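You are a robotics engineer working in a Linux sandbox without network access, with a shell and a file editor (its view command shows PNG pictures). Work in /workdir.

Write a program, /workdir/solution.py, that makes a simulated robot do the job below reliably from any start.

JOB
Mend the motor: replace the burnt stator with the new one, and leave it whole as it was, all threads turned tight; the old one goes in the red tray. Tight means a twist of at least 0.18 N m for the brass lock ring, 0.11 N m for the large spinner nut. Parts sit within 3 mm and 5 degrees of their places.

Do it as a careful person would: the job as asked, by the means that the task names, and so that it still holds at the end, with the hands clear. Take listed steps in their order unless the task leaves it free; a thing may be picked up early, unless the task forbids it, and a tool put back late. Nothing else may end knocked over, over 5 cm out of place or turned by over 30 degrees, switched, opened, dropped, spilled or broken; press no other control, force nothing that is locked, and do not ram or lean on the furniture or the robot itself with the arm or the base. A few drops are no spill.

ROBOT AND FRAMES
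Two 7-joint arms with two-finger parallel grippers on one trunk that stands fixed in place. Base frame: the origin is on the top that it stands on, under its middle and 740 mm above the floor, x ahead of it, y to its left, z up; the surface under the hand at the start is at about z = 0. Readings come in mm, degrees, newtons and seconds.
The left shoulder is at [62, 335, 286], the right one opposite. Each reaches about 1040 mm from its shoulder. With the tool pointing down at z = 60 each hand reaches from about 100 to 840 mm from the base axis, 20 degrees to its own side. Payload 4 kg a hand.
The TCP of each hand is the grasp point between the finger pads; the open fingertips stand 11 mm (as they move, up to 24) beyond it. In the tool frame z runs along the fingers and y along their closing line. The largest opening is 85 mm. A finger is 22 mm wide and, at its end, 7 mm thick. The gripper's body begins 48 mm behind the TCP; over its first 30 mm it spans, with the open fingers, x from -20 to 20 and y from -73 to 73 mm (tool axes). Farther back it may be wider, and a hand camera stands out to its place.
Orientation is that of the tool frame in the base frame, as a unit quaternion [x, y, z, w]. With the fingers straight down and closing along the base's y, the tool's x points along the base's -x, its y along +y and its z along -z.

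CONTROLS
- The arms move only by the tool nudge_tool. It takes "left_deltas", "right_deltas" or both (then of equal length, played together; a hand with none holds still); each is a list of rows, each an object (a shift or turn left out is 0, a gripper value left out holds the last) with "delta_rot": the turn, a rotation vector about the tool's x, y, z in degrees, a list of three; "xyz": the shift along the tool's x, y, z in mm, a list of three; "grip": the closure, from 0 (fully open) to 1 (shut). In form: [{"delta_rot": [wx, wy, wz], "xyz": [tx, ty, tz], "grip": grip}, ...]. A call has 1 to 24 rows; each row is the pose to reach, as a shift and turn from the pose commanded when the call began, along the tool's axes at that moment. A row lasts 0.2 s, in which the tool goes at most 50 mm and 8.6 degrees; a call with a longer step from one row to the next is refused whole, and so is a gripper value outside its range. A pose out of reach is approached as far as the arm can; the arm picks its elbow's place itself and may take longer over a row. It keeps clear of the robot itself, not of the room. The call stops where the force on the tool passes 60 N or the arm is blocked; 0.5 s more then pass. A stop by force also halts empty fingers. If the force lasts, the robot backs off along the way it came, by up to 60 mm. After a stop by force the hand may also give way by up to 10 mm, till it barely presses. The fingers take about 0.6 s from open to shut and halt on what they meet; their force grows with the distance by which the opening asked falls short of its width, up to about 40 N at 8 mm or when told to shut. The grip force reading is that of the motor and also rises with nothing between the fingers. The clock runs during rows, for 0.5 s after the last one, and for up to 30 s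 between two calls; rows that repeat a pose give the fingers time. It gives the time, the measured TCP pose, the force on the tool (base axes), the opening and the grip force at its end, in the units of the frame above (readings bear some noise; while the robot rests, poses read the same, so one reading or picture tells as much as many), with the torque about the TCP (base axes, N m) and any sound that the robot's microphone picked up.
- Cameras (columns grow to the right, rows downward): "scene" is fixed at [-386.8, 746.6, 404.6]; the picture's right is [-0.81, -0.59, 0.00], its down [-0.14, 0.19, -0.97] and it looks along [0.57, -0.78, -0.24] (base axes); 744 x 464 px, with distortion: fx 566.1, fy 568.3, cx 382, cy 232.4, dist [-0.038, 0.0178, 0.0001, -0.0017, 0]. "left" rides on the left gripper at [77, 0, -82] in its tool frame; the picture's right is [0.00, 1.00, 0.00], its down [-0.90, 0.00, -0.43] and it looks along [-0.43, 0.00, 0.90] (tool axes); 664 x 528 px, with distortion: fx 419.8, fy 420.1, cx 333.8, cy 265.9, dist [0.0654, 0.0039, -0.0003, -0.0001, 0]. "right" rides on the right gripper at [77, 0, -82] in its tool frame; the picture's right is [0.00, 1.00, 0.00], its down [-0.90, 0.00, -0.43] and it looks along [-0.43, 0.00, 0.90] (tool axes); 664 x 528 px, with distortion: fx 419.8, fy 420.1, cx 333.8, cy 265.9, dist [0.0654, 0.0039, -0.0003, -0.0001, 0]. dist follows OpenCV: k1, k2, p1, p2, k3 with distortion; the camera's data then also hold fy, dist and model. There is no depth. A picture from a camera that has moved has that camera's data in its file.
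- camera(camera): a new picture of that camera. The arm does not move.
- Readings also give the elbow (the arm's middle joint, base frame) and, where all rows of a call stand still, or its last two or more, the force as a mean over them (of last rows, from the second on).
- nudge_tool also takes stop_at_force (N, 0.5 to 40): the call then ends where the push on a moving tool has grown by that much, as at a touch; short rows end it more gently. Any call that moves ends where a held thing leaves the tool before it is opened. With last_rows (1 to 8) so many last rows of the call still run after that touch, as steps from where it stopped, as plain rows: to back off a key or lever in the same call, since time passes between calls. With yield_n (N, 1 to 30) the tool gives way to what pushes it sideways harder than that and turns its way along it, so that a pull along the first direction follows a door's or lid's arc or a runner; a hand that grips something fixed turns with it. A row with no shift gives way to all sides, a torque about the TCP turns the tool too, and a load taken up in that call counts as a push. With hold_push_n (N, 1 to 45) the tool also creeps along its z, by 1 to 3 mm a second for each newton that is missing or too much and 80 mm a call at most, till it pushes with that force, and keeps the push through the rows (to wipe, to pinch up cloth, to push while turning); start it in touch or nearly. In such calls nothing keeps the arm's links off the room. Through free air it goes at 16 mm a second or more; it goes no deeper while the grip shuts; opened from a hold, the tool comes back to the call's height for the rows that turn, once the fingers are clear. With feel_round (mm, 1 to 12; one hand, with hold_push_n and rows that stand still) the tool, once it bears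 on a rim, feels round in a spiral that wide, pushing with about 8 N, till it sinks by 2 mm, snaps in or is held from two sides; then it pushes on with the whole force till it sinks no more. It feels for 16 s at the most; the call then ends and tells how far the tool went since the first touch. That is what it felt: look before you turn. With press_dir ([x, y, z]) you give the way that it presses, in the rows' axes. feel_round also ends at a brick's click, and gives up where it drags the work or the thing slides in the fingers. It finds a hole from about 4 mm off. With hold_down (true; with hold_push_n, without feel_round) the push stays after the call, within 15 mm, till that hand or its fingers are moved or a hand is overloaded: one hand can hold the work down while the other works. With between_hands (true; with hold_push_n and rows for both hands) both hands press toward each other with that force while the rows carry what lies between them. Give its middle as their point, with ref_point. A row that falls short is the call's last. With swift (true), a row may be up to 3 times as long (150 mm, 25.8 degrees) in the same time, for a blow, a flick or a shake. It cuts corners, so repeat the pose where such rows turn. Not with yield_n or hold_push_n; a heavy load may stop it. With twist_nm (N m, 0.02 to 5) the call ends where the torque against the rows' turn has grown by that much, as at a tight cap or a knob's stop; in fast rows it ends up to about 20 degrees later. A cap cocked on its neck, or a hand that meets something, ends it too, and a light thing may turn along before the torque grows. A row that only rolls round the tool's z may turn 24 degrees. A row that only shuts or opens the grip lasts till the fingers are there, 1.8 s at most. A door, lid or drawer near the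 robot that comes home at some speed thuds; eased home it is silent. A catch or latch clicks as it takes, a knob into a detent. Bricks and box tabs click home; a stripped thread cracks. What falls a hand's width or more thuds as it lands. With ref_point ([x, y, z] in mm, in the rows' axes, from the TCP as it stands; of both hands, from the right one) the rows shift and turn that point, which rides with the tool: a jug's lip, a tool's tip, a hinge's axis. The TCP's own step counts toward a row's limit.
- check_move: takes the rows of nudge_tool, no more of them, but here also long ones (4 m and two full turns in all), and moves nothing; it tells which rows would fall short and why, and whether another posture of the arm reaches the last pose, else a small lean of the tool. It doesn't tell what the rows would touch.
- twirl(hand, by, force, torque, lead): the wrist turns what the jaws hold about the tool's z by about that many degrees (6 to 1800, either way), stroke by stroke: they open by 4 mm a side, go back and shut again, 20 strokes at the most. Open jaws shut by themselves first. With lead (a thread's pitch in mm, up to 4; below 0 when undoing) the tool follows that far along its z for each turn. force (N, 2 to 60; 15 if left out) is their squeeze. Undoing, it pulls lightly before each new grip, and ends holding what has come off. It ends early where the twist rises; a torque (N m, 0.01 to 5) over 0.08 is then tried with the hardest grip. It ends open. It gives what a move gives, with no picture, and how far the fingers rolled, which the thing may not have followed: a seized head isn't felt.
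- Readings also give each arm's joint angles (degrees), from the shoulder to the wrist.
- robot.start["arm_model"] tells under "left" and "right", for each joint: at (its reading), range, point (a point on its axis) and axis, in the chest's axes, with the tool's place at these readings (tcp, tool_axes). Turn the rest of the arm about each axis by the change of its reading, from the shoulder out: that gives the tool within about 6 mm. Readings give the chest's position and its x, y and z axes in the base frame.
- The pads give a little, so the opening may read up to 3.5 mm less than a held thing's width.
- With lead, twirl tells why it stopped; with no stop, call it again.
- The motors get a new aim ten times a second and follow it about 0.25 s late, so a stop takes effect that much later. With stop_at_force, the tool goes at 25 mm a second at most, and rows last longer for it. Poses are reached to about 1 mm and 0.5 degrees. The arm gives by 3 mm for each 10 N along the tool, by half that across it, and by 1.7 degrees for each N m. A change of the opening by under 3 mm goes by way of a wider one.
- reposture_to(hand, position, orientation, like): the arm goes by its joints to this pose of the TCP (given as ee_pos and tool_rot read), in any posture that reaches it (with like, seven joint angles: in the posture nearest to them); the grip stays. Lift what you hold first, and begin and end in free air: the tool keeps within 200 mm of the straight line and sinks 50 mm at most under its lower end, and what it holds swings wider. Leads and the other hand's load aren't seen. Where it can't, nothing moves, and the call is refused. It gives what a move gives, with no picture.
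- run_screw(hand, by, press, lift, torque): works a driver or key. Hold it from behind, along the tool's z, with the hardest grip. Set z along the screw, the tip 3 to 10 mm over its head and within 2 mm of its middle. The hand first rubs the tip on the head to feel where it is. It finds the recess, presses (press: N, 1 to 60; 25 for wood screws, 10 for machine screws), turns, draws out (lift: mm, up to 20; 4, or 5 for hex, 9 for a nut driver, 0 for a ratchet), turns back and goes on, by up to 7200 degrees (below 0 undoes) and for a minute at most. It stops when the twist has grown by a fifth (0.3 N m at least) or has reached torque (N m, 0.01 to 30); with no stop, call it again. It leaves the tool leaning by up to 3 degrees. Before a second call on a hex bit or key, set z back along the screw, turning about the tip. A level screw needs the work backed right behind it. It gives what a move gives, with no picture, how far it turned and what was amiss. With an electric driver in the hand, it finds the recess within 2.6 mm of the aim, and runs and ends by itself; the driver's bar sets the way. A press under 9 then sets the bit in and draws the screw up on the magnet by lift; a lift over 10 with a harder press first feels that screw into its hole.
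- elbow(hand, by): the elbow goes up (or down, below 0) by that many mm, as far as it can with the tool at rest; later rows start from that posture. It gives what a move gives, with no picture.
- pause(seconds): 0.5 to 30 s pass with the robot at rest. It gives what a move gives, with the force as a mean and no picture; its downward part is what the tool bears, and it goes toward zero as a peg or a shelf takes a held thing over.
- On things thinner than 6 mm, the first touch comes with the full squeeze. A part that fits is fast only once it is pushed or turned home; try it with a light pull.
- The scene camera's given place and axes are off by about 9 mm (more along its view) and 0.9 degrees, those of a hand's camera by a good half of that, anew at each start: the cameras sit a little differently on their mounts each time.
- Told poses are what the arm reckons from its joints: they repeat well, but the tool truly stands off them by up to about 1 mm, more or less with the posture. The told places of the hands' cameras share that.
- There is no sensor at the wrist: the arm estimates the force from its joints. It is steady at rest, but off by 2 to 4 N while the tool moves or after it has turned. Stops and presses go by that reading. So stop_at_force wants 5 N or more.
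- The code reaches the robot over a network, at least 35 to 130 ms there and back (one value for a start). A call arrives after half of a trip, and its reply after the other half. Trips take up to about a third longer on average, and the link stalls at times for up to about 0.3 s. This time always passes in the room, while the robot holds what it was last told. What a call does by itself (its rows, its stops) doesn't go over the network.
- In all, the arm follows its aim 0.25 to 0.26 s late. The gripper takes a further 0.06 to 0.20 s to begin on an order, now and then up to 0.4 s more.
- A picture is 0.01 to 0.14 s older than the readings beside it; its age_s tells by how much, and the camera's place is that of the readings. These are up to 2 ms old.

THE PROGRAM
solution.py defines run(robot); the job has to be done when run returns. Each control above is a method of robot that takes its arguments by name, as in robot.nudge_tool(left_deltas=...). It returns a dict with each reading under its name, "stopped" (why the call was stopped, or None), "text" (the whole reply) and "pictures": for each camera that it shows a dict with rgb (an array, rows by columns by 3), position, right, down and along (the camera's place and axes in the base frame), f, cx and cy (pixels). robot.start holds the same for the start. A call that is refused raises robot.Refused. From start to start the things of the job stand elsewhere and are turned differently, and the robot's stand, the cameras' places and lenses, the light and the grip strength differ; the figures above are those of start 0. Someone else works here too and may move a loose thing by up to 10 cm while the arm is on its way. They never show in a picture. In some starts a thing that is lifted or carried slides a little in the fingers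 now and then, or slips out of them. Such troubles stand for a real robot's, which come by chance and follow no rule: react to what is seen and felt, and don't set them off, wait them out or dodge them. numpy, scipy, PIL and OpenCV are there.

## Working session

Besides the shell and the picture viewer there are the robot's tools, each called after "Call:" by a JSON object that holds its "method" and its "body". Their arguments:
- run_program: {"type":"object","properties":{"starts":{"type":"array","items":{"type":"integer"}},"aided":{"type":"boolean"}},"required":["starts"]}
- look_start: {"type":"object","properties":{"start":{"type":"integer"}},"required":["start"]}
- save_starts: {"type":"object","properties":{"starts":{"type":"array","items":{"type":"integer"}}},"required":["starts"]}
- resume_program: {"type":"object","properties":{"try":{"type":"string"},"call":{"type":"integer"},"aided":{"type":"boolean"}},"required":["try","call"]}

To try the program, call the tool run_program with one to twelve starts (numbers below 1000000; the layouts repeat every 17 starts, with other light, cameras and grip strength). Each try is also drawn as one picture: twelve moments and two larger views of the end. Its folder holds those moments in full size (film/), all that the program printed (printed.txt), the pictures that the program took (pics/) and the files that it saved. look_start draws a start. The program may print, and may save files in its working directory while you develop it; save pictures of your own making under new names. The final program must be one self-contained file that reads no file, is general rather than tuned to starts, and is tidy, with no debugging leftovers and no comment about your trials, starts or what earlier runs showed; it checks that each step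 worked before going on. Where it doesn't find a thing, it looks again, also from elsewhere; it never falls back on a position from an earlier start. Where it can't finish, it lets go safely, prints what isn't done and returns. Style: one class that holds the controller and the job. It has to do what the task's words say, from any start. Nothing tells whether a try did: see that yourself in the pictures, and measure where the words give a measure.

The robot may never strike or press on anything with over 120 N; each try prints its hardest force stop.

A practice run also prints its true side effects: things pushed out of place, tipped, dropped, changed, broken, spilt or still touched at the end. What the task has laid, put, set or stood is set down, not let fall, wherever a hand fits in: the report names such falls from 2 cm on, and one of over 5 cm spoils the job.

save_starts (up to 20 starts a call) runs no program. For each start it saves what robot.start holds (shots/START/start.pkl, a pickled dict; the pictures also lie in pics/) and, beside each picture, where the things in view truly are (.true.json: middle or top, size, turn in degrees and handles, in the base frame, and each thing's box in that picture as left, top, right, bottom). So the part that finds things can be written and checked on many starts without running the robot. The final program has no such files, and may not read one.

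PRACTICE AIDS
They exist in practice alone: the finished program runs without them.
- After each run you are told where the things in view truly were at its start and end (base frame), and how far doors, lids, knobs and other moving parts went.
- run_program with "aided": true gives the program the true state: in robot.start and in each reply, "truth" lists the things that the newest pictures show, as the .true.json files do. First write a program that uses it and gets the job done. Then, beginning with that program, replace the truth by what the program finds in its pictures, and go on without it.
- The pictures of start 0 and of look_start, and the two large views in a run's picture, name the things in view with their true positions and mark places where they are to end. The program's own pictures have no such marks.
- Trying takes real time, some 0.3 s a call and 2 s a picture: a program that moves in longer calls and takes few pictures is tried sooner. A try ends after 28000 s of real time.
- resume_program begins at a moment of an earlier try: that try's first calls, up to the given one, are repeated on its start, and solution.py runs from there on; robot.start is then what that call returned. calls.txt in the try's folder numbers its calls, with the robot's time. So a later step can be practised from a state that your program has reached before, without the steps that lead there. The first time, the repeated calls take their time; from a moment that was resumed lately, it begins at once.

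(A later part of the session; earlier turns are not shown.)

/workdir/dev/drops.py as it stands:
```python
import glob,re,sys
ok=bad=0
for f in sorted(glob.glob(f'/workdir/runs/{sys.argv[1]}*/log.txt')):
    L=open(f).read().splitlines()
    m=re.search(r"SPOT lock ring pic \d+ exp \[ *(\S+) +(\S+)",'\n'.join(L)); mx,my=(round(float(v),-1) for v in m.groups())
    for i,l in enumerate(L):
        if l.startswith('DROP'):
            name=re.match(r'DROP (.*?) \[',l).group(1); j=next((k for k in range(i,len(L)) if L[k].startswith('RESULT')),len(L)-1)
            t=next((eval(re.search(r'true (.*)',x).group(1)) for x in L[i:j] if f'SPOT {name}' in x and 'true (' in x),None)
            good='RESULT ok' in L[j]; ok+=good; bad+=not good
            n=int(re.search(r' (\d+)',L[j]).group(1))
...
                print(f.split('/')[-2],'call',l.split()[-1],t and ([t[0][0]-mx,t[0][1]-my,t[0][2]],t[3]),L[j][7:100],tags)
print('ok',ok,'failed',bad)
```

Call:
{"method": "run_program", "body": {"starts": [0,1,2,3,4,5,6,7,8,9,13,14], "aided": true}}

```text
start 0: the program ran to its end; ended at 795 s after 456 calls; force stops 0; side effects: none; picture: runs/042_start0/film.png
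truly, at the start (base frame, mm): long propeller middle [160.0, -100.0, 86.0], turned -75.0 degrees; blue washer middle [160.0, -100.0, 93.0], turned -90.0 degrees; rotor bell middle [160.0, -100.0, 71.0], turned -90.0 degrees; large spinner nut middle [160.0, -100.0, 108.0], turned -90.0 degrees; scrap top [395.0, 269.0, 4.0], turned 138.0 degrees; leaflet middle [382.0, -109.0, 133.0], turned -82.0 degrees; red tray middle [395.0, 269.0, 14.0], turned 138.0 degrees
truly, at the end (base frame, mm): new stator middle [160.0, -100.0, 48.0], turned -121.0 degrees; white spacer collar middle [160.0, -100.0, 60.0], turned 35.0 degrees; long propeller middle [198.0, 26.0, 49.0], turned -75.0 degrees; blue washer middle [198.0, 26.0, 56.0], turned -90.0 degrees; brass lock ring middle [160.0, -100.0, 70.0], turned -53.0 degrees; rotor bell middle [198.0, 26.0, 34.0], turned -90.0 degrees; large spinner nut middle [198.0, 26.0, 71.0], turned -90.0 degrees; burnt stator middle [395.0, 269.0, 13.0], turned -120.0 degrees; scrap top [395.0, 269.0, 4.0], turned 138.0 degrees; leaflet middle [382.0, -109.0, 133.0], turned -82.0 degrees
Stopped: end. Not done: tighten the lock ring, fit the rotor, tighten the spinner nut.
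calls 456 pics 90 cpu 75

start 1: the program ran to its end; ended at 792 s after 412 calls; force stops 0; side effects: none; picture: runs/042_start1/film.png
truly, at the start (base frame, mm): new stator middle [-1.0, -220.0, 9.0], turned 156.0 degrees; long propeller middle [160.0, -100.0, 86.0], turned -75.0 degrees; blue washer middle [160.0, -100.0, 93.0], turned -90.0 degrees; rotor bell middle [160.0, -100.0, 71.0], turned -90.0 degrees; large spinner nut middle [160.0, -100.0, 108.0], turned -90.0 degrees; scrap top [388.0, 253.0, 4.0], turned 149.0 degrees; leaflet middle [327.0, -166.0, 133.0], turned -90.0 degrees; red tray middle [388.0, 253.0, 14.0], turned 149.0 degrees
truly, at the end (base frame, mm): new stator middle [57.0, -266.0, 9.0], turned 130.0 degrees; white spacer collar middle [159.0, -100.0, 42.0], turned -179.0 degrees; long propeller middle [166.0, 58.0, 49.0], turned -75.0 degrees; blue washer middle [166.0, 58.0, 56.0], turned -90.0 degrees; brass lock ring middle [160.0, -100.0, 70.0], turned 81.0 degrees; rotor bell middle [166.0, 58.0, 34.0], turned -90.0 degrees; large spinner nut middle [166.0, 58.0, 71.0], turned -90.0 degrees; burnt stator middle [388.0, 253.0, 13.0], turned -120.0 degrees; scrap top [388.0, 253.0, 4.0], turned 149.0 degrees; leaflet middle [327.0, -166.0, 133.0], turned -90.0 degrees
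FAIL the arm was stopped on its way
Stopped: end. Not done: tighten the lock ring, fit the rotor, tighten the spinner nut.
calls 412 pics 78 cpu 65

start 2: the program ran to its end; ended at 836 s after 476 calls; force stops 0; side effects: none; picture: runs/042_start2/film.png
truly, at the start (base frame, mm): new stator middle [233.0, -245.0, 9.0], turned 145.0 degrees; long propeller middle [160.0, -100.0, 86.0], turned -75.0 degrees; blue washer middle [160.0, -100.0, 93.0], turned -90.0 degrees; rotor bell middle [160.0, -100.0, 71.0], turned -90.0 degrees; large spinner nut middle [160.0, -100.0, 108.0], turned -90.0 degrees; scrap top [417.0, 235.0, 4.0], turned 175.0 degrees; leaflet middle [431.0, -95.0, 133.0], turned -95.0 degrees; red tray middle [417.0, 235.0, 14.0], turned 175.0 degrees; orange wire reel middle [530.0, -660.0, 25.0], turned -90.0 degrees
truly, at the end (base frame, mm): new stator middle [160.0, -100.0, 48.0], turned -59.0 degrees; white spacer collar middle [154.0, -67.0, 13.0], turned -58.0 degrees; long propeller middle [278.0, -86.0, 49.0], turned -75.0 degrees; blue washer middle [278.0, -86.0, 56.0], turned -90.0 degrees; brass lock ring middle [160.0, -100.0, 70.0], turned -55.0 degrees; rotor bell middle [278.0, -86.0, 34.0], turned -90.0 degrees; large spinner nut middle [278.0, -86.0, 71.0], turned -90.0 degrees; burnt stator middle [418.0, 237.0, 13.0], turned 60.0 degrees; scrap top [417.0, 235.0, 4.0], turned 175.0 degrees; leaflet middle [431.0, -95.0, 133.0], turned -95.0 degrees
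FAIL the collar was not found from close by
Stopped: end. Not done: tighten the lock ring, fit the rotor, tighten the spinner nut.
calls 476 pics 109 cpu 93

start 3: the program ran to its end; ended at 1763 s after 966 calls; force stops 0; side effects: none; picture: runs/042_start3/film.png
truly, at the start (base frame, mm): new stator middle [148.0, -181.0, 9.0], turned 175.0 degrees; long propeller middle [160.0, 0.0, 86.0], turned -75.0 degrees; blue washer middle [160.0, 0.0, 93.0], turned -90.0 degrees; brass lock ring middle [160.0, 0.0, 67.0], turned -90.0 degrees; rotor bell middle [160.0, 0.0, 71.0], turned -90.0 degrees; large spinner nut middle [160.0, 0.0, 108.0], turned -90.0 degrees; burnt stator middle [160.0, 0.0, 48.0], turned -90.0 degrees; scrap top [353.0, 284.0, 4.0], turned 175.0 degrees; leaflet middle [422.0, -13.0, 133.0], turned -83.0 degrees; red tray middle [353.0, 284.0, 14.0], turned 175.0 degrees
truly, at the end (base frame, mm): new stator middle [174.0, -151.0, 9.0], turned 99.0 degrees; long propeller middle [262.0, -71.0, 49.0], turned -79.0 degrees; blue washer middle [262.0, -71.0, 56.0], turned -93.0 degrees; brass lock ring middle [160.0, 0.0, 70.0], turned -5.0 degrees; rotor bell middle [262.0, -71.0, 34.0], turned -90.0 degrees; large spinner nut middle [262.0, -71.0, 71.0], turned -90.0 degrees; burnt stator middle [354.0, 285.0, 13.0], turned 60.0 degrees; scrap top [353.0, 284.0, 4.0], turned 175.0 degrees; leaflet middle [422.0, -13.0, 133.0], turned -83.0 degrees; red tray middle [353.0, 284.0, 14.0], turned 175.0 degrees
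FAIL the new stator was not found from close by
FAIL the collar could not be brought to its place
Stopped: end. Not done: tighten the lock ring, fit the rotor, tighten the spinner nut.
calls 966 pics 251 cpu 257

start 4: the program ran to its end; ended at 1166 s after 669 calls; force stops 0; side effects: none; picture: runs/042_start4/film.png
truly, at the start (base frame, mm): new stator middle [36.0, -190.0, 9.0], turned -73.0 degrees; long propeller middle [160.0, 0.0, 86.0], turned -75.0 degrees; blue washer middle [160.0, 0.0, 93.0], turned -90.0 degrees; rotor bell middle [160.0, 0.0, 71.0], turned -90.0 degrees; large spinner nut middle [160.0, 0.0, 108.0], turned -90.0 degrees; scrap top [405.0, 252.0, 4.0], turned 139.0 degrees; leaflet middle [443.0, -114.0, 133.0], turned -84.0 degrees; red tray middle [405.0, 252.0, 14.0], turned 139.0 degrees
truly, at the end (base frame, mm): new stator middle [103.0, -20.0, 16.0], turned -16.0 degrees; white spacer collar middle [168.0, -94.0, 3.0], turned -88.0 degrees; long propeller middle [278.0, -22.0, 49.0], turned -75.0 degrees; blue washer middle [278.0, -22.0, 56.0], turned -90.0 degrees; brass lock ring middle [140.0, -31.0, 15.0], turned 80.0 degrees; rotor bell middle [278.0, -22.0, 34.0], turned -90.0 degrees; large spinner nut middle [278.0, -22.0, 71.0], turned -90.0 degrees; burnt stator middle [407.0, 252.0, 13.0], turned -119.0 degrees; leaflet middle [443.0, -114.0, 133.0], turned -84.0 degrees
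FAIL the new stator was not found from close by
FAIL the collar was not found from close by
FAIL the lock ring was not found from close by
Stopped: end. Not done: tighten the lock ring, fit the rotor, tighten the spinner nut.
calls 669 pics 140 cpu 146

start 5: the program ran to its end; ended at 1057 s after 583 calls; force stops 0; side effects: none; picture: runs/042_start5/film.png
truly, at the start (base frame, mm): new stator middle [214.0, -268.0, 9.0], turned 24.0 degrees; long propeller middle [160.0, -100.0, 86.0], turned -75.0 degrees; blue washer middle [160.0, -100.0, 93.0], turned -90.0 degrees; rotor bell middle [160.0, -100.0, 71.0], turned -90.0 degrees; large spinner nut middle [160.0, -100.0, 108.0], turned -90.0 degrees; scrap top [417.0, 265.0, 4.0], turned 134.0 degrees; leaflet middle [408.0, -210.0, 133.0], turned -98.0 degrees
truly, at the end (base frame, mm): new stator middle [160.0, -100.0, 48.0], turned 108.0 degrees; white spacer collar middle [158.0, -31.0, 11.0], turned -103.0 degrees; long propeller middle [54.0, -150.0, 49.0], turned -16.0 degrees; blue washer middle [54.0, -150.0, 56.0], turned -31.0 degrees; brass lock ring middle [160.0, -100.0, 70.0], turned -81.0 degrees; rotor bell middle [54.0, -150.0, 34.0], turned -30.0 degrees; large spinner nut middle [54.0, -150.0, 71.0], turned -30.0 degrees; burnt stator middle [418.0, 266.0, 13.0], turned -121.0 degrees; scrap top [417.0, 265.0, 4.0], turned 134.0 degrees; leaflet middle [408.0, -210.0, 133.0], turned -98.0 degrees
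FAIL the collar was not found from close by
Stopped: end. Not done: tighten the lock ring, fit the rotor, tighten the spinner nut.
calls 583 pics 130 cpu 110

start 6: the program ran to its end; ended at 751 s after 463 calls; force stops 0; side effects: none; picture: runs/042_start6/film.png
truly, at the start (base frame, mm): new stator middle [85.0, -239.0, 9.0], turned -104.0 degrees; long propeller middle [110.0, -50.0, 86.0], turned -75.0 degrees; blue washer middle [110.0, -50.0, 93.0], turned -90.0 degrees; rotor bell middle [110.0, -50.0, 71.0], turned -90.0 degrees; large spinner nut middle [110.0, -50.0, 108.0], turned -90.0 degrees; scrap top [331.0, 305.0, 4.0], turned 139.0 degrees; leaflet middle [403.0, -47.0, 133.0], turned -73.0 degrees; orange wire reel middle [480.0, -610.0, 25.0], turned -90.0 degrees; red tray middle [331.0, 305.0, 14.0], turned 139.0 degrees
truly, at the end (base frame, mm): new stator middle [80.0, -264.0, 20.0], turned 75.0 degrees; white spacer collar middle [110.0, -50.0, 42.0], turned 132.0 degrees; long propeller middle [214.0, -38.0, 49.0], turned -81.0 degrees; blue washer middle [214.0, -38.0, 56.0], turned -96.0 degrees; brass lock ring middle [110.0, -50.0, 70.0], turned -150.0 degrees; rotor bell middle [214.0, -38.0, 34.0], turned -96.0 degrees; large spinner nut middle [214.0, -38.0, 71.0], turned -96.0 degrees; burnt stator middle [330.0, 305.0, 13.0], turned -119.0 degrees; scrap top [331.0, 305.0, 4.0], turned 139.0 degrees; leaflet middle [403.0, -47.0, 133.0], turned -73.0 degrees
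FAIL there is no room to reach the new stator
Stopped: end. Not done: tighten the lock ring, fit the rotor, tighten the spinner nut.
calls 463 pics 90 cpu 83

start 7: the program ran to its end; ended at 1038 s after 553 calls; force stops 0; side effects: none; picture: runs/042_start7/film.png
truly, at the start (base frame, mm): new stator middle [21.0, -212.0, 9.0], turned 48.0 degrees; long propeller middle [160.0, 0.0, 86.0], turned -75.0 degrees; blue washer middle [160.0, 0.0, 93.0], turned -90.0 degrees; rotor bell middle [160.0, 0.0, 71.0], turned -90.0 degrees; large spinner nut middle [160.0, 0.0, 108.0], turned -90.0 degrees; scrap top [438.0, 409.0, 4.0], turned -162.0 degrees; leaflet middle [370.0, 14.0, 133.0], turned -96.0 degrees; red tray middle [438.0, 409.0, 14.0], turned -162.0 degrees
truly, at the end (base frame, mm): new stator middle [177.0, -356.0, 20.0], turned -68.0 degrees; white spacer collar middle [159.0, 0.0, 42.0], turned -90.0 degrees; long propeller middle [181.0, -134.0, 49.0], turned -104.0 degrees; blue washer middle [181.0, -134.0, 56.0], turned -119.0 degrees; brass lock ring middle [160.0, 0.0, 70.0], turned 19.0 degrees; rotor bell middle [181.0, -134.0, 34.0], turned -120.0 degrees; large spinner nut middle [181.0, -134.0, 71.0], turned -120.0 degrees; leaflet middle [370.0, 14.0, 133.0], turned -96.0 degrees
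FAIL the new stator was not found
Stopped: end. Not done: tighten the lock ring, fit the rotor, tighten the spinner nut.
calls 553 pics 116 cpu 101

start 8: the program ran to its end; ended at 841 s after 484 calls; force stops 0; side effects: none; picture: runs/042_start8/film.png
truly, at the start (base frame, mm): new stator middle [119.0, -231.0, 9.0], turned -96.0 degrees; long propeller middle [160.0, 0.0, 86.0], turned -75.0 degrees; brass lock ring middle [160.0, 0.0, 67.0], turned -90.0 degrees; rotor bell middle [160.0, 0.0, 71.0], turned -90.0 degrees; large spinner nut middle [160.0, 0.0, 108.0], turned -90.0 degrees; burnt stator middle [160.0, 0.0, 48.0], turned -90.0 degrees; scrap top [358.0, 402.0, 4.0], turned 176.0 degrees; leaflet middle [397.0, -32.0, 133.0], turned -93.0 degrees; red tray middle [358.0, 402.0, 14.0], turned 176.0 degrees
truly, at the end (base frame, mm): 
FAIL the new stator was not found from close by
FAIL the collar was not found from close by
FAIL the lock ring was not found from close by
Stopped: end. Not done: tighten the lock ring, fit the rotor, tighten the spinner nut.
calls 484 pics 97 cpu 109

start 9: the program ran to its end; ended at 1273 s after 700 calls; force stops 0; side effects: none; picture: runs/042_start9/film.png
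truly, at the start (base frame, mm): new stator middle [-6.0, -244.0, 9.0], turned -9.0 degrees; long propeller middle [110.0, 50.0, 86.0], turned -75.0 degrees; blue washer middle [110.0, 50.0, 93.0], turned -90.0 degrees; rotor bell middle [110.0, 50.0, 71.0], turned -90.0 degrees; large spinner nut middle [110.0, 50.0, 108.0], turned -90.0 degrees; scrap top [382.0, 353.0, 4.0], turned 131.0 degrees; leaflet middle [355.0, 14.0, 133.0], turned -96.0 degrees; red tray middle [382.0, 353.0, 14.0], turned 131.0 degrees; purple stock bin middle [450.0, 630.0, 35.0], turned -86.0 degrees
truly, at the end (base frame, mm): new stator middle [110.0, 50.0, 48.0], turned -159.0 degrees; white spacer collar middle [109.0, 51.0, 60.0], turned -178.0 degrees; long propeller middle [39.0, -150.0, 49.0], turned -32.0 degrees; blue washer middle [38.0, -150.0, 56.0], turned -40.0 degrees; brass lock ring middle [110.0, 50.0, 70.0], turned 4.0 degrees; rotor bell middle [38.0, -150.0, 34.0], turned -32.0 degrees; large spinner nut middle [38.0, -150.0, 71.0], turned -32.0 degrees; burnt stator middle [383.0, 352.0, 13.0], turned -61.0 degrees; leaflet middle [355.0, 14.0, 133.0], turned -96.0 degrees
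Stopped: end. Not done: tighten the lock ring, fit the rotor, tighten the spinner nut.
calls 700 pics 151 cpu 133

start 13: the program ran to its end; ended at 1298 s after 678 calls; force stops 0; side effects: none; picture: runs/042_start13/film.png
truly, at the start (base frame, mm): new stator middle [28.0, -232.0, 9.0], turned -111.0 degrees; long propeller middle [60.0, -100.0, 86.0], turned -75.0 degrees; rotor bell middle [60.0, -100.0, 71.0], turned -90.0 degrees; large spinner nut middle [60.0, -100.0, 108.0], turned -90.0 degrees; scrap top [294.0, 279.0, 4.0], turned 143.0 degrees; leaflet middle [264.0, -121.0, 133.0], turned -94.0 degrees
truly, at the end (base frame, mm): new stator middle [60.0, -100.0, 48.0], turned 106.0 degrees; white spacer collar middle [84.0, -49.0, 22.0], turned 136.0 degrees; long propeller middle [135.0, 41.0, 49.0], turned -117.0 degrees; blue washer middle [135.0, 41.0, 56.0], turned -132.0 degrees; brass lock ring middle [60.0, -100.0, 70.0], turned -146.0 degrees; rotor bell middle [135.0, 41.0, 34.0], turned -132.0 degrees; large spinner nut middle [135.0, 41.0, 71.0], turned -132.0 degrees; burnt stator middle [297.0, 281.0, 13.0], turned 60.0 degrees; scrap top [294.0, 279.0, 4.0], turned 143.0 degrees; leaflet middle [265.0, -121.0, 133.0], turned -94.0 degrees
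FAIL there is no room to reach the collar
Stopped: end. Not done: tighten the lock ring, fit the rotor, tighten the spinner nut.
calls 678 pics 145 cpu 134

start 14: the program ran to its end; ended at 1489 s after 836 calls; force stops 0; side effects: none; picture: runs/042_start14/film.png
truly, at the start (base frame, mm): new stator middle [7.0, -202.0, 9.0], turned -58.0 degrees; long propeller middle [160.0, -200.0, 86.0], turned -75.0 degrees; rotor bell middle [160.0, -200.0, 71.0], turned -90.0 degrees; large spinner nut middle [160.0, -200.0, 108.0], turned -90.0 degrees; scrap top [409.0, 228.0, 4.0], turned 148.0 degrees; leaflet middle [435.0, -173.0, 133.0], turned -87.0 degrees; orange wire reel middle [530.0, -760.0, 25.0], turned -90.0 degrees
truly, at the end (base frame, mm): new stator middle [160.0, -200.0, 48.0], turned 104.0 degrees; white spacer collar middle [153.0, -169.0, 13.0], turned -109.0 degrees; long propeller middle [278.0, -213.0, 49.0], turned -75.0 degrees; blue washer middle [278.0, -213.0, 56.0], turned -90.0 degrees; brass lock ring middle [168.0, -152.0, 18.0], turned 130.0 degrees; rotor bell middle [278.0, -213.0, 34.0], turned -90.0 degrees; large spinner nut middle [278.0, -213.0, 71.0], turned -90.0 degrees; burnt stator middle [409.0, 230.0, 13.0], turned -120.0 degrees; scrap top [409.0, 228.0, 4.0], turned 148.0 degrees; leaflet middle [435.0, -173.0, 133.0], turned -87.0 degrees
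FAIL the collar was not found from close by
FAIL the lock ring was not found from close by
Stopped: end. Not done: tighten the lock ring, fit the rotor, tighten the spinner nut.
calls 836 pics 212 cpu 202
```

```bash
cd /workdir/dev; cp main_v6.py ../solution.py; python3 - <<'E'
s=open('drops.py').read()
s=s.replace("            if len(sys.argv)>2 or not good or n>24 or (t and t[3] not in (0,180)):","            tags=[w for w in ('drag_clear','transfer rotor','find_askew','turn_over','hardest') for x in L[i:j] if x.startswith('> '+w)]; tags={w:tags.count(w) for w in tags}\n            if len(sys.argv)>2 or not good or n>34 or tags:").replace("L[j][7:100])","L[j][7:100],tags)")
open('drops.py','w').write(s)
E
python3 drops.py 042
```

```text
042_start0 call 183 ([-72.0, -27.0, 9.0], 180) ok new stator 62 {'turn_over': 1}
042_start0 call 331 ([-10.0, -34.0, 13.0], 0) ok collar 35 {}
042_start1 call 124 ([-86.0, -167.0, 21.0], 121) FAIL new stator 22 the arm was stopped on its way {}
042_start1 call 219 ([-30.0, -41.0, 13.0], 180) ok collar 63 {'turn_over': 1}
042_start1 call 353 ([-41.0, -18.0, 15.0], 180) ok lock ring 58 {'turn_over': 1}
042_start13 call 160 ([66.0, 119.0, 9.0], 0) ok new stator 34 {'transfer rotor': 1}
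042_start13 call 245 ([99.0, 8.0, 18.0], 144) ok new stator 103 {'turn_over': 1}
042_start13 call 377 ([24.0, 51.0, 22.0], 90) FAIL collar 194 there is no room to reach the collar {'drag_clear': 1, 'transfer rotor': 1, 'find_askew': 5}
042_start14 call 129 ([-89.0, 122.0, 20.0], 90) ok new stator 57 {'find_askew': 1}
042_start14 call 225 ([17.0, 97.0, 20.0], 90) ok new stator 59 {'find_askew': 1}
042_start14 call 324 ([-7.0, 32.0, 13.0], 180) FAIL collar 78 the collar was not found from close by {}
042_start14 call 415 ([7.0, 41.0, 18.0], 19) ok lock ring 57 {'find_askew': 1}
042_start14 call 484 ([-78.0, 34.0, 12.0], 90) ok lock ring 58 {'find_askew': 1}
042_start14 call 553 ([8.0, 48.0, 18.0], 15) FAIL lock ring 281 the lock ring was not found from close by {'find_askew': 2}
042_start2 call 183 ([-2.0, -38.0, 37.0], 28) ok new stator 35 {}
042_start2 call 230 ([-6.0, 33.0, 13.0], 180) FAIL collar 78 the collar was not found from close by {}
042_start2 call 378 ([-37.0, -44.0, 22.0], 90) ok lock ring 97 {'find_askew': 1, 'turn_over': 1}
042_start3 call 125 ([11.0, -141.0, 13.0], 12) FAIL new stator 85 the new stator was not found from close by {}
042_start3 call 302 None FAIL collar 567 the collar could not be brought to its place {'drag_clear': 3, 'find_askew': 15}
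042_start4 call 209 ([-57.0, -20.0, 17.0], 26) FAIL new stator 76 the new stator was not found from close by {}
042_start4 call 326 ([-14.0, -71.0, 9.0], 144) FAIL collar 182 the collar was not found from close by {}
042_start4 call 591 ([-20.0, -31.0, 15.0], 180) FAIL lock ring 76 the lock ring was not found from close by {'drag_clear': 8}
042_start5 call 198 ([37.0, 30.0, 19.0], 180) ok new stator 57 {'turn_over': 1}
042_start5 call 295 ([-2.0, 69.0, 11.0], 138) FAIL collar 81 the collar was not found from close by {}
042_start5 call 389 ([64.0, 14.0, 12.0], 90) ok lock ring 56 {'find_askew': 1}
042_start5 call 498 ([48.0, 0.0, 15.0], 180) ok lock ring 84 {'turn_over': 1}
042_start6 call 196 ([-30.0, -214.0, 20.0], 90) FAIL new stator 29 there is no room to reach the new stator {'drag_clear': 1, 'find_askew': 1}
042_start6 call 297 ([29.0, -38.0, 13.0], 0) ok collar 35 {}
042_start6 call 418 ([-18.0, -35.0, 15.0], 0) ok lock ring 44 {'drag_clear': 1}
042_start7 call 128 ([-73.0, -45.0, 9.0], 180) ok new stator 34 {'transfer rotor': 1}
042_start7 call 173 ([17.0, -356.0, 20.0], 90) FAIL new stator 28 the new stator was not found {'find_askew': 1}
042_start7 call 285 ([-33.0, -48.0, 13.0], 180) ok collar 60 {'turn_over': 1}
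042_start7 call 415 ([56.0, 68.0, 10.0], 148) ok lock ring 137 {'find_askew': 1, 'turn_over': 1}
042_start8 call 129 ([-224.0, -160.0, 20.0], 90) ok new stator 60 {'find_askew': 1}
042_start8 call 200 ([-56.0, -22.0, 17.0], 27) FAIL new stator 91 the new stator was not found from close by {'transfer rotor': 1}
042_start8 call 304 ([-19.0, -27.0, 13.0], 180) FAIL collar 90 the collar was not found from close by {'drag_clear': 8, 'transfer rotor': 1}
042_start8 call 407 None FAIL lock ring 75 the lock ring was not found from close by {}
042_start9 call 167 ([117.0, -96.0, 20.0], 90) ok new stator 131 {'find_askew': 3}
042_start9 call 340 ([31.0, -56.0, 19.0], 0) ok new stator 35 {'transfer rotor': 1}
042_start9 call 443 ([36.0, -39.0, 13.0], 180) ok collar 73 {'turn_over': 1}
042_start9 call 556 ([89.0, -65.0, 12.0], 90) ok lock ring 58 {'find_askew': 1}
042_start9 call 625 ([55.0, -29.0, 12.0], 134) ok lock ring 74 {'turn_over': 1}
ok 72 failed 16
```

```bash
cd /workdir && md5sum solution.py dev/main_v6.py dev/main.py && wc -l solution.py dev/main.py && ls && ls dev | head -100
```

```text
cffd3b95273b8b4dc9e94619cc4bbf8e  solution.py
cffd3b95273b8b4dc9e94619cc4bbf8e  dev/main_v6.py
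0305934c1a18841828ecca3a0921bc7b  dev/main.py
  1270 solution.py
  1335 dev/main.py
  2605 total
dev
pics
runs
shots
solution.py
start0
cal.pkl
cover.py
drops.py
e1.py
e10.py
e2.py
e3.py
e4.py
e5.py
e6.py
e7.py
e8.py
e9.py
ed.py
extra_105.png
extra_109.png
extra_112.png
extra_124.png
extra_126.png
extra_127.png
extra_131.png
extra_132.png
extra_133.png
extra_149.png
flips.sh
flipset.pkl
flipset2.pkl
geo.py
kin.py
lib.py
main.py
main_v1.py
main_v2.py
main_v3.py
main_v4.py
main_v5.py
main_v6.py
mc.py
odd.py
off.py
replay.py
rim.sh
seg.sh
seg2.py
sheet.py
sheet2.py
sim.py
slips.py
sum.sh
t1.py
t10.py
t11.py
t12.py
t13.py
t14.py
t15.py
t16.py
t17.py
t18.py
t19.py
t2.py
t20.py
t21.py
t22.py
t23.py
t24.py
t25.py
t26.py
t27.py
t28.py
t29.py
t3.py
t30.py
t31.py
t4.py
t5.py
t6.py
t7.py
t8.py
t9.py
tray_check.png
wrap.py
```

```bash
cd /workdir && sed -n 1,420p dev/main.py
```

```text
"""Mend the motor: swap the burnt stator for the new one and build the motor up again.

The left hand does the work. The rotor (bell, propeller, washer and spinner nut) comes off
as one piece; then follow the lock ring, the spacer collar and the stator. The right hand
only helps to turn a part back that has slipped and landed upside down.

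Lengths are mm and angles degrees, in the base frame. A pose is (x, y, z, heading, tilt): the
TCP, the direction in which the hand camera stands out, and the lean of the fingers toward it.
"""
from contextlib import suppress
from itertools import product
from types import SimpleNamespace as Record

import cv2
import numpy as np
from scipy import ndimage
from scipy.optimize import least_squares
from scipy.spatial.transform import Rotation

UP = np.array([0.0, 0.0, 1.0])
RAISE = np.array([0.0, 0.0, 1.0, 0.0, 0.0])
ROLL = np.array([0.0, 0.0, 0.0, 1.0, 0.0])

FULL_GAP = 85.0
PAD_HALF_WIDTH = 11.0
CAMERA_MOUNT = np.array([77.0, 0.0, -82.0])
WRIST_BEHIND_TCP = 309.0
FOREARM = 314.0
UPPER_ARM = 421.0

SCREWS = np.array([[42.0, 57.0, 10.5], [42.0, -57.0, 10.5], [-42.0, -57.0, 10.5], [-42.0, 57.0, 10.5]])
PLATE_HALF = (50.0, 65.0)
PLATE_TOP = 10.0
TERMINAL = np.array([0.0, -52.0, 18.0])
TERMINAL_HALF = (10.0, 6.0)
POST_TOP = 73.0
THREAD_PITCH = 1.0
THREAD_TURNS = 3
RING_TIGHT = 0.18
NUT_TIGHT = 0.11
NUT_FLATS = 7.5
BLADE_LENGTH = 100.0
BLADE_LEVEL = 49.0
BLADES = np.array(list(product(np.linspace(-BLADE_LENGTH, BLADE_LENGTH, 41), (-8, 8), [BLADE_LEVEL - 5])))
ROTOR_GRIPS = (0, 15, -15, 30, -30, 180, 165, -165, 150, -150)
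TRAY_HALF = (65.0, 50.0)
TRAY_FLOOR = 4.0
TRAY_RIM = 28.0
LEAFLET_HALF_WIDTH = 210.0
LEAFLET_DEPTH = 193.0
LEAFLET_TOP = np.array([153.0, 0.0, 265.0])

MAP_CORNER = np.array([-250.0, -550.0])
MAP_CELL = 2.0
MAP_SHAPE = (525, 625)
MARGINS = np.array([2, 4, 6, 10, 14, 20, 28, 36])
CEILING = 480.0
LOOK_HEIGHT = 85.0
CARRY_HEIGHT = 22.0
HANDOVER = np.array([340.0, 0.0, 420.0])
OVERHANG = 7.0
SURVEY = [(350, 380, 380, -80, 15), (290, 110, 380, -90, 15), (160, -100, 380, -90, 15)]
SECOND_SURVEY = [(300, -200, 380, 0, 15), (140, -100, 380, 60, 15), (300, 60, 380, 0, 15), (380, 330, 380, 60, 15)]


class MotorMender:
    """The controller and the job."""

    def __init__(self, robot):
        self.robot = robot
        self.reply = robot.start
        chest = np.array(robot.start['chest position'])
        self.shoulders = {hand: chest + model['point'][0] * (1 - UP)
                          for hand, model in robot.start['arm_model'].items() if hand in ('left', 'right')}
        self.hand = 'left'
        self.at = None
        self.gap = FULL_GAP
        self.held = self.grasp = self.seen_in_hand = None
        self.heard = ''
        self.mount_error = np.zeros(6)
        self.white = np.ones(3)
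        self.random = np.random.default_rng(0)
        self.cells = np.dstack([*(np.indices(MAP_SHAPE) * MAP_CELL + MAP_CORNER[:, None, None]), np.zeros(MAP_SHAPE)])
        self.bare = np.zeros(MAP_SHAPE, bool)
        self.wall = np.inf
        self.motor = self.leaflet = self.tray = None
        self.first_yaw = self.rotor_grip = None
        self.rotor = self.part('rotor', radius=24.5, height=82, seat=37, grip=24,
                               face=40, edges=(24.5,), roundness=0.3, tint='red', band=(20, 24))
        self.ring = self.part('lock ring', radius=13, height=9, seat=63, grip=1,
                              face=9, edges=(7.2, 13), roundness=0.4, tint='brass', band=(8, 12),
                              chamfer=0.45, arc=70)
        self.collar = self.part('collar', radius=12.5, height=6, seat=57, grip=1,
                                face=6, edges=(7.5, 12.5), roundness=0.53, tint='pale', band=(8, 12),
                                chamfer=0.2, arc=180)
        self.burnt = self.part('burnt stator', radius=20, height=18, seat=39, grip=2,
                               face=18, edges=(7, 10.5, 19), roundness=0.42, tint='dark', band=(11, 18))
        self.fresh = self.part('new stator', radius=20, height=18, seat=39, grip=2,
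                               face=18, edges=(7, 10.5, 17.7), roundness=0.35, tint='copper', band=(11, 17),
                               chamfer=0.24, arc=70)
        self.parts = [self.rotor, self.ring, self.collar, self.burnt, self.fresh]

    @staticmethod
    def part(name, chamfer=np.inf, **measures):
        """A round part. Heights count from its foot: grip for the fingertips, face for the face that is
        seen. That face has round edges, which must show at least so much roundness, and a tinted band.
        seat is the foot's level on the post. On the underside the bore has a chamfer, whose edge is at
        least so strong beside the bore's own, over an arc to either side of the camera."""
        return Record(name=name, foot=None, yaw=0.0, mounted=False, on_rim=False, overturned=False, fittings=0,
                      misses=np.zeros((0, 5)), chamfer=chamfer, chamfer_limit=np.inf, **measures)

    # ---------------------------------------------------------------- geometry

    @staticmethod
    def frame(pose):
        """The tool's orientation at one pose or at many."""
        pose = np.asarray(pose, float)
        return Rotation.from_euler('ZY', pose[..., 3:5] + [-180, 180], degrees=True)

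    @staticmethod
    def turned(points, yaw):
        """Points turned about the vertical."""
        x, y, z = np.moveaxis(np.asarray(points, float), -1, 0)
        c, s = np.cos(np.radians(yaw)), np.sin(np.radians(yaw))
        return np.stack(np.broadcast_arrays(c * x - s * y, s * x + c * y, z), -1)

    @staticmethod
    def wrapped(angle, period=360):
        return (angle + period / 2) % period - period / 2

    @staticmethod
    def span(vectors):
        """Horizontal length."""
        return np.hypot(vectors[..., 0], vectors[..., 1])

    @staticmethod
    def fingertip(gap):
        """How far the fingertips stand beyond the TCP at this opening."""
        return np.sqrt(57.15 ** 2 - (gap / 2 - 5.6) ** 2) - 32.9

    def bearing(self, point):
        """The direction of a point from the working arm's shoulder."""
        away = np.asarray(point)[..., :3] - self.shoulders[self.hand]
        return np.degrees(np.arctan2(away[..., 1], away[..., 0]))

    def local(self, thing, points):
        return self.turned(points - thing.centre, -thing.yaw)

    def over(self, thing, points, half):
        """Whether points lie over a rectangle round a thing's centre."""
        return (np.abs(self.local(thing, points)[..., :2]) < half).all(-1)

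    def under_blades(self, points, margin):
        return self.over(Record(centre=self.rotor.foot, yaw=self.rotor.yaw), points, np.add((BLADE_LENGTH, 10), margin))

    def grounded(self, point):
        """The place under a point where a loose part would rest; one that overlaps the plate rests on it."""
        level = 0.0
        if self.over(self.motor, point, np.add(PLATE_HALF, 8)):
            level = PLATE_TOP
        elif self.tray and self.over(self.tray, point, TRAY_HALF):
            level = TRAY_FLOOR
        return np.array([point[0], point[1], level])

    # ---------------------------------------------------------------- arm control

    def reading(self, name):
        return np.array(self.reply[f'{self.hand}_{name}'], float)

    def measured(self):
        """The pose that the arm reports, with its heading counted from the arm's own direction."""
        position = self.reading('ee_pos')
        axes = Rotation.from_quat(self.reading('tool_rot')).as_matrix()
        heading = np.degrees(np.arctan2(axes[0, 1], -axes[1, 1]))
        near = self.bearing(position) if self.at is None else self.at[3]
        return np.r_[position, near + self.wrapped(heading - near), np.degrees(np.arctan2(axes[2, 0], -axes[2, 2]))]

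    def sync(self):
        """Take the measured pose as the one that the next rows count from."""
        self.at = self.measured()
        self.axes = Rotation.from_quat(self.reading('tool_rot'))

    def nudge(self, poses, **options):
        """Play one row for each pose; tell whether all were reached."""
        back = self.axes.inv()
        rows = [{'xyz': back.apply(pose[:3] - self.at[:3]).tolist(),
                 'delta_rot': (back * self.frame(pose)).as_rotvec(degrees=True).tolist(),
                 'grip': float(1 - self.gap / FULL_GAP)} for pose in poses]
        self.reply = self.robot.nudge_tool(**{f'{self.hand}_deltas': rows}, **options)
        self.heard += ''.join(line for line in self.reply['text'].splitlines() if line.startswith('heard'))
        if self.reply['stopped'] and 'stop_at_force' in options:
            self.at = np.r_[poses[-1][:2], self.reading('ee_pos')[2], poses[-1][3:]]
            return False
        if self.reply['stopped'] or 'out of reach' in self.reply['text']:
            self.at = poses[len(poses) // 2]
            self.sync()
            return False
        self.at, self.axes = np.array(poses[-1]), self.frame(poses[-1])
        return True

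    def move(self, path, step=25.0, swing=7.0, **options):
        """Go to a pose, or through several, in rows of at most step mm and swing degrees."""
        path = np.vstack([self.at, path])
        legs = np.diff(path, axis=0)
        rows = np.maximum(np.linalg.norm(legs[:, :3], axis=1) / step, np.linalg.norm(legs[:, 3:], axis=1) / swing)
        rows = np.r_[0, np.cumsum(rows + 1e-6)]
        marks = np.r_[np.linspace(0, rows[-1], int(rows[-1]) + 2)[1:], rows[-1]]
        poses = np.stack([np.interp(marks, rows, column) for column in path.T], 1)
        return all(self.nudge(chunk, **options) for chunk in np.array_split(poses, (len(poses) + 23) // 24))

    def trim(self):
        """In free air, draw the pose that the rows count from a little toward the measured one."""
        error = (self.axes.inv() * Rotation.from_quat(self.reading('tool_rot'))).as_rotvec()
        self.axes = self.axes * Rotation.from_rotvec(0.3 * error)
        self.at = self.at + 0.3 * (self.measured() - self.at)

    def set_gap(self, gap):
        if gap != self.gap:
            self.gap = gap
            self.nudge([self.at])

    def feel(self, level, force):
        """Go straight up or down toward a level until something really resists; tell whether it was reached."""
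        goal = self.at + RAISE * (level - self.at[2])
        while True:
            before = self.at[2]
            if self.move(goal, step=2.5, stop_at_force=force):
                return True
            if abs(self.at[2] - level) > abs(before - level) - 1:
                return False

    def reposture(self, hand, pose):
        """Draw a hand up and back, then bring its arm to a pose with the elbow upright."""
        self.hand, self.at, self.gap = hand, None, FULL_GAP
        self.sync()
        self.move(self.at + RAISE * max(0, pose[2] - self.at[2]))
        self.move(np.r_[min(self.at[0], 380), self.at[1:]])
        turn = self.bearing(pose)
        self.reply = self.robot.reposture_to(
            hand=hand, position=[float(value) for value in pose[:3]], orientation=self.frame(pose).as_quat().tolist(),
            like=[float(-turn), 5.0, 0.0, 85.0, 0.0, 90.0, float(turn - pose[3])])
        self.at = None
        self.sync()
        if np.linalg.norm(self.at[:3] - pose[:3]) > 20:
            raise RuntimeError(f'the {hand} arm did not reach its starting posture')

    def assist(self, position, orientation, gap):
        """Take the right hand straight to a place, asking for an opening; give the opening that it has there."""
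        back = Rotation.from_quat(self.reply['right_tool_rot']).inv()
        shift, turn = back.apply(position - self.reply['right_ee_pos']), (back * orientation).as_rotvec(degrees=True)
        rows = [{'xyz': (share * shift).tolist(), 'delta_rot': (share * turn).tolist(), 'grip': 1 - gap / FULL_GAP}
                for share in np.linspace(0, 1, 24)]
        self.reply = self.robot.nudge_tool(right_deltas=rows)
        if np.linalg.norm(position - self.reply['right_ee_pos']) > 8:
            raise RuntimeError('the right hand was stopped on its way')
        return self.reply['right_finger_gap']

    # ---------------------------------------------------------------- keeping clear

    @staticmethod
    def disc(radius):
        return cv2.getStructuringElement(cv2.MORPH_ELLIPSE, (2 * int(radius / MAP_CELL) + 1,) * 2)

    @staticmethod
    def depth_in(mask):
        """How far each cell of the map lies inside a mask."""
        return ndimage.distance_transform_edt(mask) * MAP_CELL

    def relief(self, skip=()):
        """Height maps of everything that the hand must not touch, widened by each of MARGINS.
        While the rotor is held, loose parts count as tall, so that its blades are not put over them."""
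        cells, tall = self.cells, 2000.0
        x, y = cells[..., 0], cells[..., 1]
        shapes = [(x > self.wall, tall),
                  (self.span(cells) < 51, 76.0),
                  ((np.abs(y) < 20) & (x < 15), 110 + (15 - x) * 4)]
        if 'bracket' not in skip:
            shapes.append(((np.abs(y) < 25) & (x < 80), 113.0))
        for shoulder, back in product(self.shoulders.values(), (0, 16)):
            shapes.append((self.span(cells - shoulder + [back, 0, 0]) < 49, tall))
        if self.leaflet:
            deep, wide, _ = np.moveaxis(self.local(self.leaflet, cells), -1, 0)
            shapes.append(((np.abs(wide) < LEAFLET_HALF_WIDTH + 3) & (deep > -2) & (deep < LEAFLET_DEPTH),
                           np.minimum(deep / LEAFLET_TOP[0], 1) * LEAFLET_TOP[2] + 8))
        if self.tray:
            walls = self.over(self.tray, cells, TRAY_HALF) & ~self.over(self.tray, cells, np.subtract(TRAY_HALF, 6))
            shapes.append((walls, TRAY_RIM + 2))
        if self.motor:
            terminal = self.over(self.motor, cells - self.turned(TERMINAL, self.motor.yaw), TERMINAL_HALF)
            shapes += [(self.over(self.motor, cells, PLATE_HALF), PLATE_TOP), (terminal, TERMINAL[2])]
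            if 'post' not in skip:
                away = self.span(cells - self.motor.centre)
                shapes += [(away < 22, self.rotor.seat), (away < 8, POST_TOP)]
        for part in self.parts:
            if part.foot is None or part is self.held or part.name in skip or (part.mounted and 'post' in skip):
                continue
            height = BLADE_LEVEL if self.held is self.rotor and not part.mounted else part.height
            shapes.append((self.span(cells - part.foot) < part.radius, part.foot[2] + height))
            if part is self.rotor:
                shapes.append((self.under_blades(cells, 2), part.foot[2] + BLADE_LEVEL + 6))
        height = np.zeros(MAP_SHAPE, np.float32)
        for inside, top in shapes:
            np.maximum(height, top, out=height, where=inside, casting='unsafe')
        maps = []
        for more in np.diff(MARGINS, prepend=0):
            height = cv2.dilate(height, self.disc(more))
            maps.append(height)
        return np.stack(maps)

    def hand_points(self, gap):
        """Points on the underside of the gripper, its camera and the wrist, in the tool frame."""
        tip, half = self.fingertip(gap), gap / 2
        finger = [(11, half, tip), (11, half + 8, tip), (12, half + 15, tip - 18), (13, half + 23, tip - 32),
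                  (20, half + 8, tip - 38), (14, half + 31, tip - 44), (16, max(half + 31, 64), -58)]
        points = [(x * wide, side * y, z) for (wide, y, z), x, side in product(finger, (-1, 0, 1), (-1, 1))]
        points += [(x, y, -62) for x, y in product(range(-30, 31, 15), range(-42, 43, 14))]
        points += [(x, y, -68) for x, y in product(range(48, 105, 14), range(-24, 25, 12))]
        points += [(x, y, -145) for x, y in product((30, 55, 80), (-47, 47))]
        rings = ((40, -84, 20), (47, -135, 20), (47, -220, 30), (47, -WRIST_BEHIND_TCP, 30))
        return np.vstack([points, *(self.turned([radius, 0, z], np.arange(0, 360, step)) for radius, z, step in rings)])

    def load_points(self):
        """Points on the underside of the held part, in the tool frame."""
        part = self.held
        points = [np.zeros((1, 3)), self.turned([part.radius, 0, 0], np.arange(0, 360, 30)),
                  self.turned([part.radius / 2, 0, 0], np.arange(0, 360, 60))]
        if part is self.rotor:
            points.append(self.turned(BLADES, part.yaw))
        return self.frame(self.grasp).inv().apply(np.vstack(points) + part.foot + UP - self.grasp[:3])

    def body(self, gap=None):
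        """The hand as it is, or opened to a gap, with what it holds."""
        if self.held is None:
            return self.hand_points(gap or self.gap)
        return np.vstack([self.hand_points(gap or 2 * self.held.radius), self.load_points()])

    def lowest(self, poses, body, maps, levels):
        """For each pose, the lowest TCP height at which the body clears the map of the given level."""
        points = body.astype(np.float32) @ self.frame(poses).as_matrix().astype(np.float32).transpose(0, 2, 1)
        i, j = (np.clip((points[..., k] + (poses[:, k, None] - MAP_CORNER[k])) / MAP_CELL + 0.5,
                        0, MAP_SHAPE[k] - 1).astype(int) for k in (0, 1))
        return (maps[np.reshape(levels, (-1, 1)), i, j] - points[..., 2]).max(1)

    def reachable(self, poses):
        """Whether the elbow and the wrist's roll stay within their ranges, the wrist bent
        the same way as always, and the forearm ahead of the mast."""
        fingers = self.frame(poses).apply(UP)
        wrist = poses[:, :3] - fingers * WRIST_BEHIND_TCP
        arm, bearing = wrist - self.shoulders[self.hand], self.bearing(wrist)
        stretch = np.linalg.norm(arm, axis=1)
        bend = ((stretch ** 2 + FOREARM ** 2 - UPPER_ARM ** 2) / (2 * FOREARM) - (fingers * arm).sum(1)) / stretch
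        return ((stretch > 258) & (stretch < 710) & (self.span(arm) > 170) & (np.abs(poses[:, 3] - bearing) < 155)
                & (bend > 0.1) & ((bearing > wrist[:, 1] / 30 - 96) | (wrist[:, 1] > 90)))

    def slack(self, poses, body, skip=()):
        """The widest of MARGINS that the body keeps at each pose; 0 where it touches or can't get there."""
        maps = self.relief(skip)
        slack = np.zeros(len(poses))
        free = np.flatnonzero(self.reachable(poses))
        for level, margin in enumerate(MARGINS):
            if len(free):
                free = free[self.lowest(poses[free], body, maps, level) <= poses[free, 2]]
                slack[free] = margin
        return slack

    def best_pose(self, poses, body, purpose, skip=(), enough=14, cost=0.0):
        """Of these poses, a roomy and upright one that is near the present heading."""
        slack = self.slack(poses, body, skip)
        if not slack.any():
            raise RuntimeError(f'there is no room to {purpose}')
        cost = (cost + 0.3 * np.abs(poses[:, 4]) + 0.004 * np.abs(poses[:, 3] - self.at[3])
                + 0.005 * np.abs(poses[:, 3] - self.bearing(poses)) - np.minimum(slack, enough))
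        return poses[np.argmin(np.where(slack > 0, cost, np.inf))]

    def route(self, goal):
        """A short, low and free path from here to a pose."""
        maps, body, start = self.relief(), self.body(), self.at

        def paths(bends, count):
            along = np.linspace(0, 1, count)[:, None]
            along = along - 0.1 * np.sin(2 * np.pi * along)
            poses = start + (goal - start) * along + np.sin(np.pi * along * [1, 2]) @ bends
            lengths = np.linalg.norm(np.diff(poses, axis=1)[..., [0, 1, 3, 4]], axis=2)
            gone = np.pad(np.cumsum(lengths, 1), ((0, 0), (1, 0)))
            margin = np.minimum(2 + 0.25 * np.minimum(gone, gone[:, -1:] - gone), 14)
            levels = np.searchsorted(MARGINS, margin, 'right') - 1
            floor = self.lowest(poses.reshape(-1, 5), body, maps, levels).reshape(margin.shape)
            squeeze = np.zeros(margin.shape)
            while (narrow := (floor > CEILING) & (levels > 0)).any():
                levels[narrow] -= 1
                squeeze[narrow] += 1
                floor[narrow] = self.lowest(poses[narrow], body, maps, levels[narrow])
            floor = np.maximum(floor + 0.7 * margin, min(start[2], goal[2]) if self.held else poses[..., 2])
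            floor[:, [0, -1]] = np.maximum(floor[:, [0, -1]], [start[2], goal[2]])
            blocked = floor > CEILING
            floor = np.minimum(np.maximum.accumulate(floor, 1), np.maximum.accumulate(floor[:, ::-1], 1)[:, ::-1])
            poses[..., 2] = np.minimum(floor[:, None] - 1.5 * np.abs(gone[:, None] - gone[..., None]), CEILING).max(2)
            blocked[:, 1:-1] |= ~self.reachable(poses.reshape(-1, 5)).reshape(margin.shape)[:, 1:-1]
            effort = 1 + poses[..., 2] / 150 + squeeze ** 2
            return poses, (lengths * effort[:, 1:]).sum(1) + 3 * floor.max(1) + 2000 * blocked.sum(1)

        best, scatter = np.zeros((2, 5)), np.array([[120, 120, 0, 50, 4], [50, 50, 0, 25, 4]])
        for count in (28, 56, 84):
            for spread in (1.0, 0.5, 0.2):
                bends = best + self.random.normal(size=(100, 2, 5)) * scatter * spread
                bends[..., 4] *= bool(abs(start[4]) + abs(goal[4]) > 2)
                bends[0] = best
                best = bends[np.argmin(paths(bends, count)[1])]
            path = paths(best[None], 200)[0][0]
            if path[:, 2].max() < CEILING:
                return np.vstack([path, goal])
        raise RuntimeError('there is no free way for the hand')

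    def raise_elbow(self, limit):
        """Stand the elbow up again if it has swung out sideways by more than a limit."""
        side = self.turned(self.reading('elbow') - self.shoulders[self.hand], -self.bearing(self.at))[1]
        if abs(side) > limit:
            self.reply = self.robot.elbow(hand=self.hand, by=300)

    def travel(self, goal):
```

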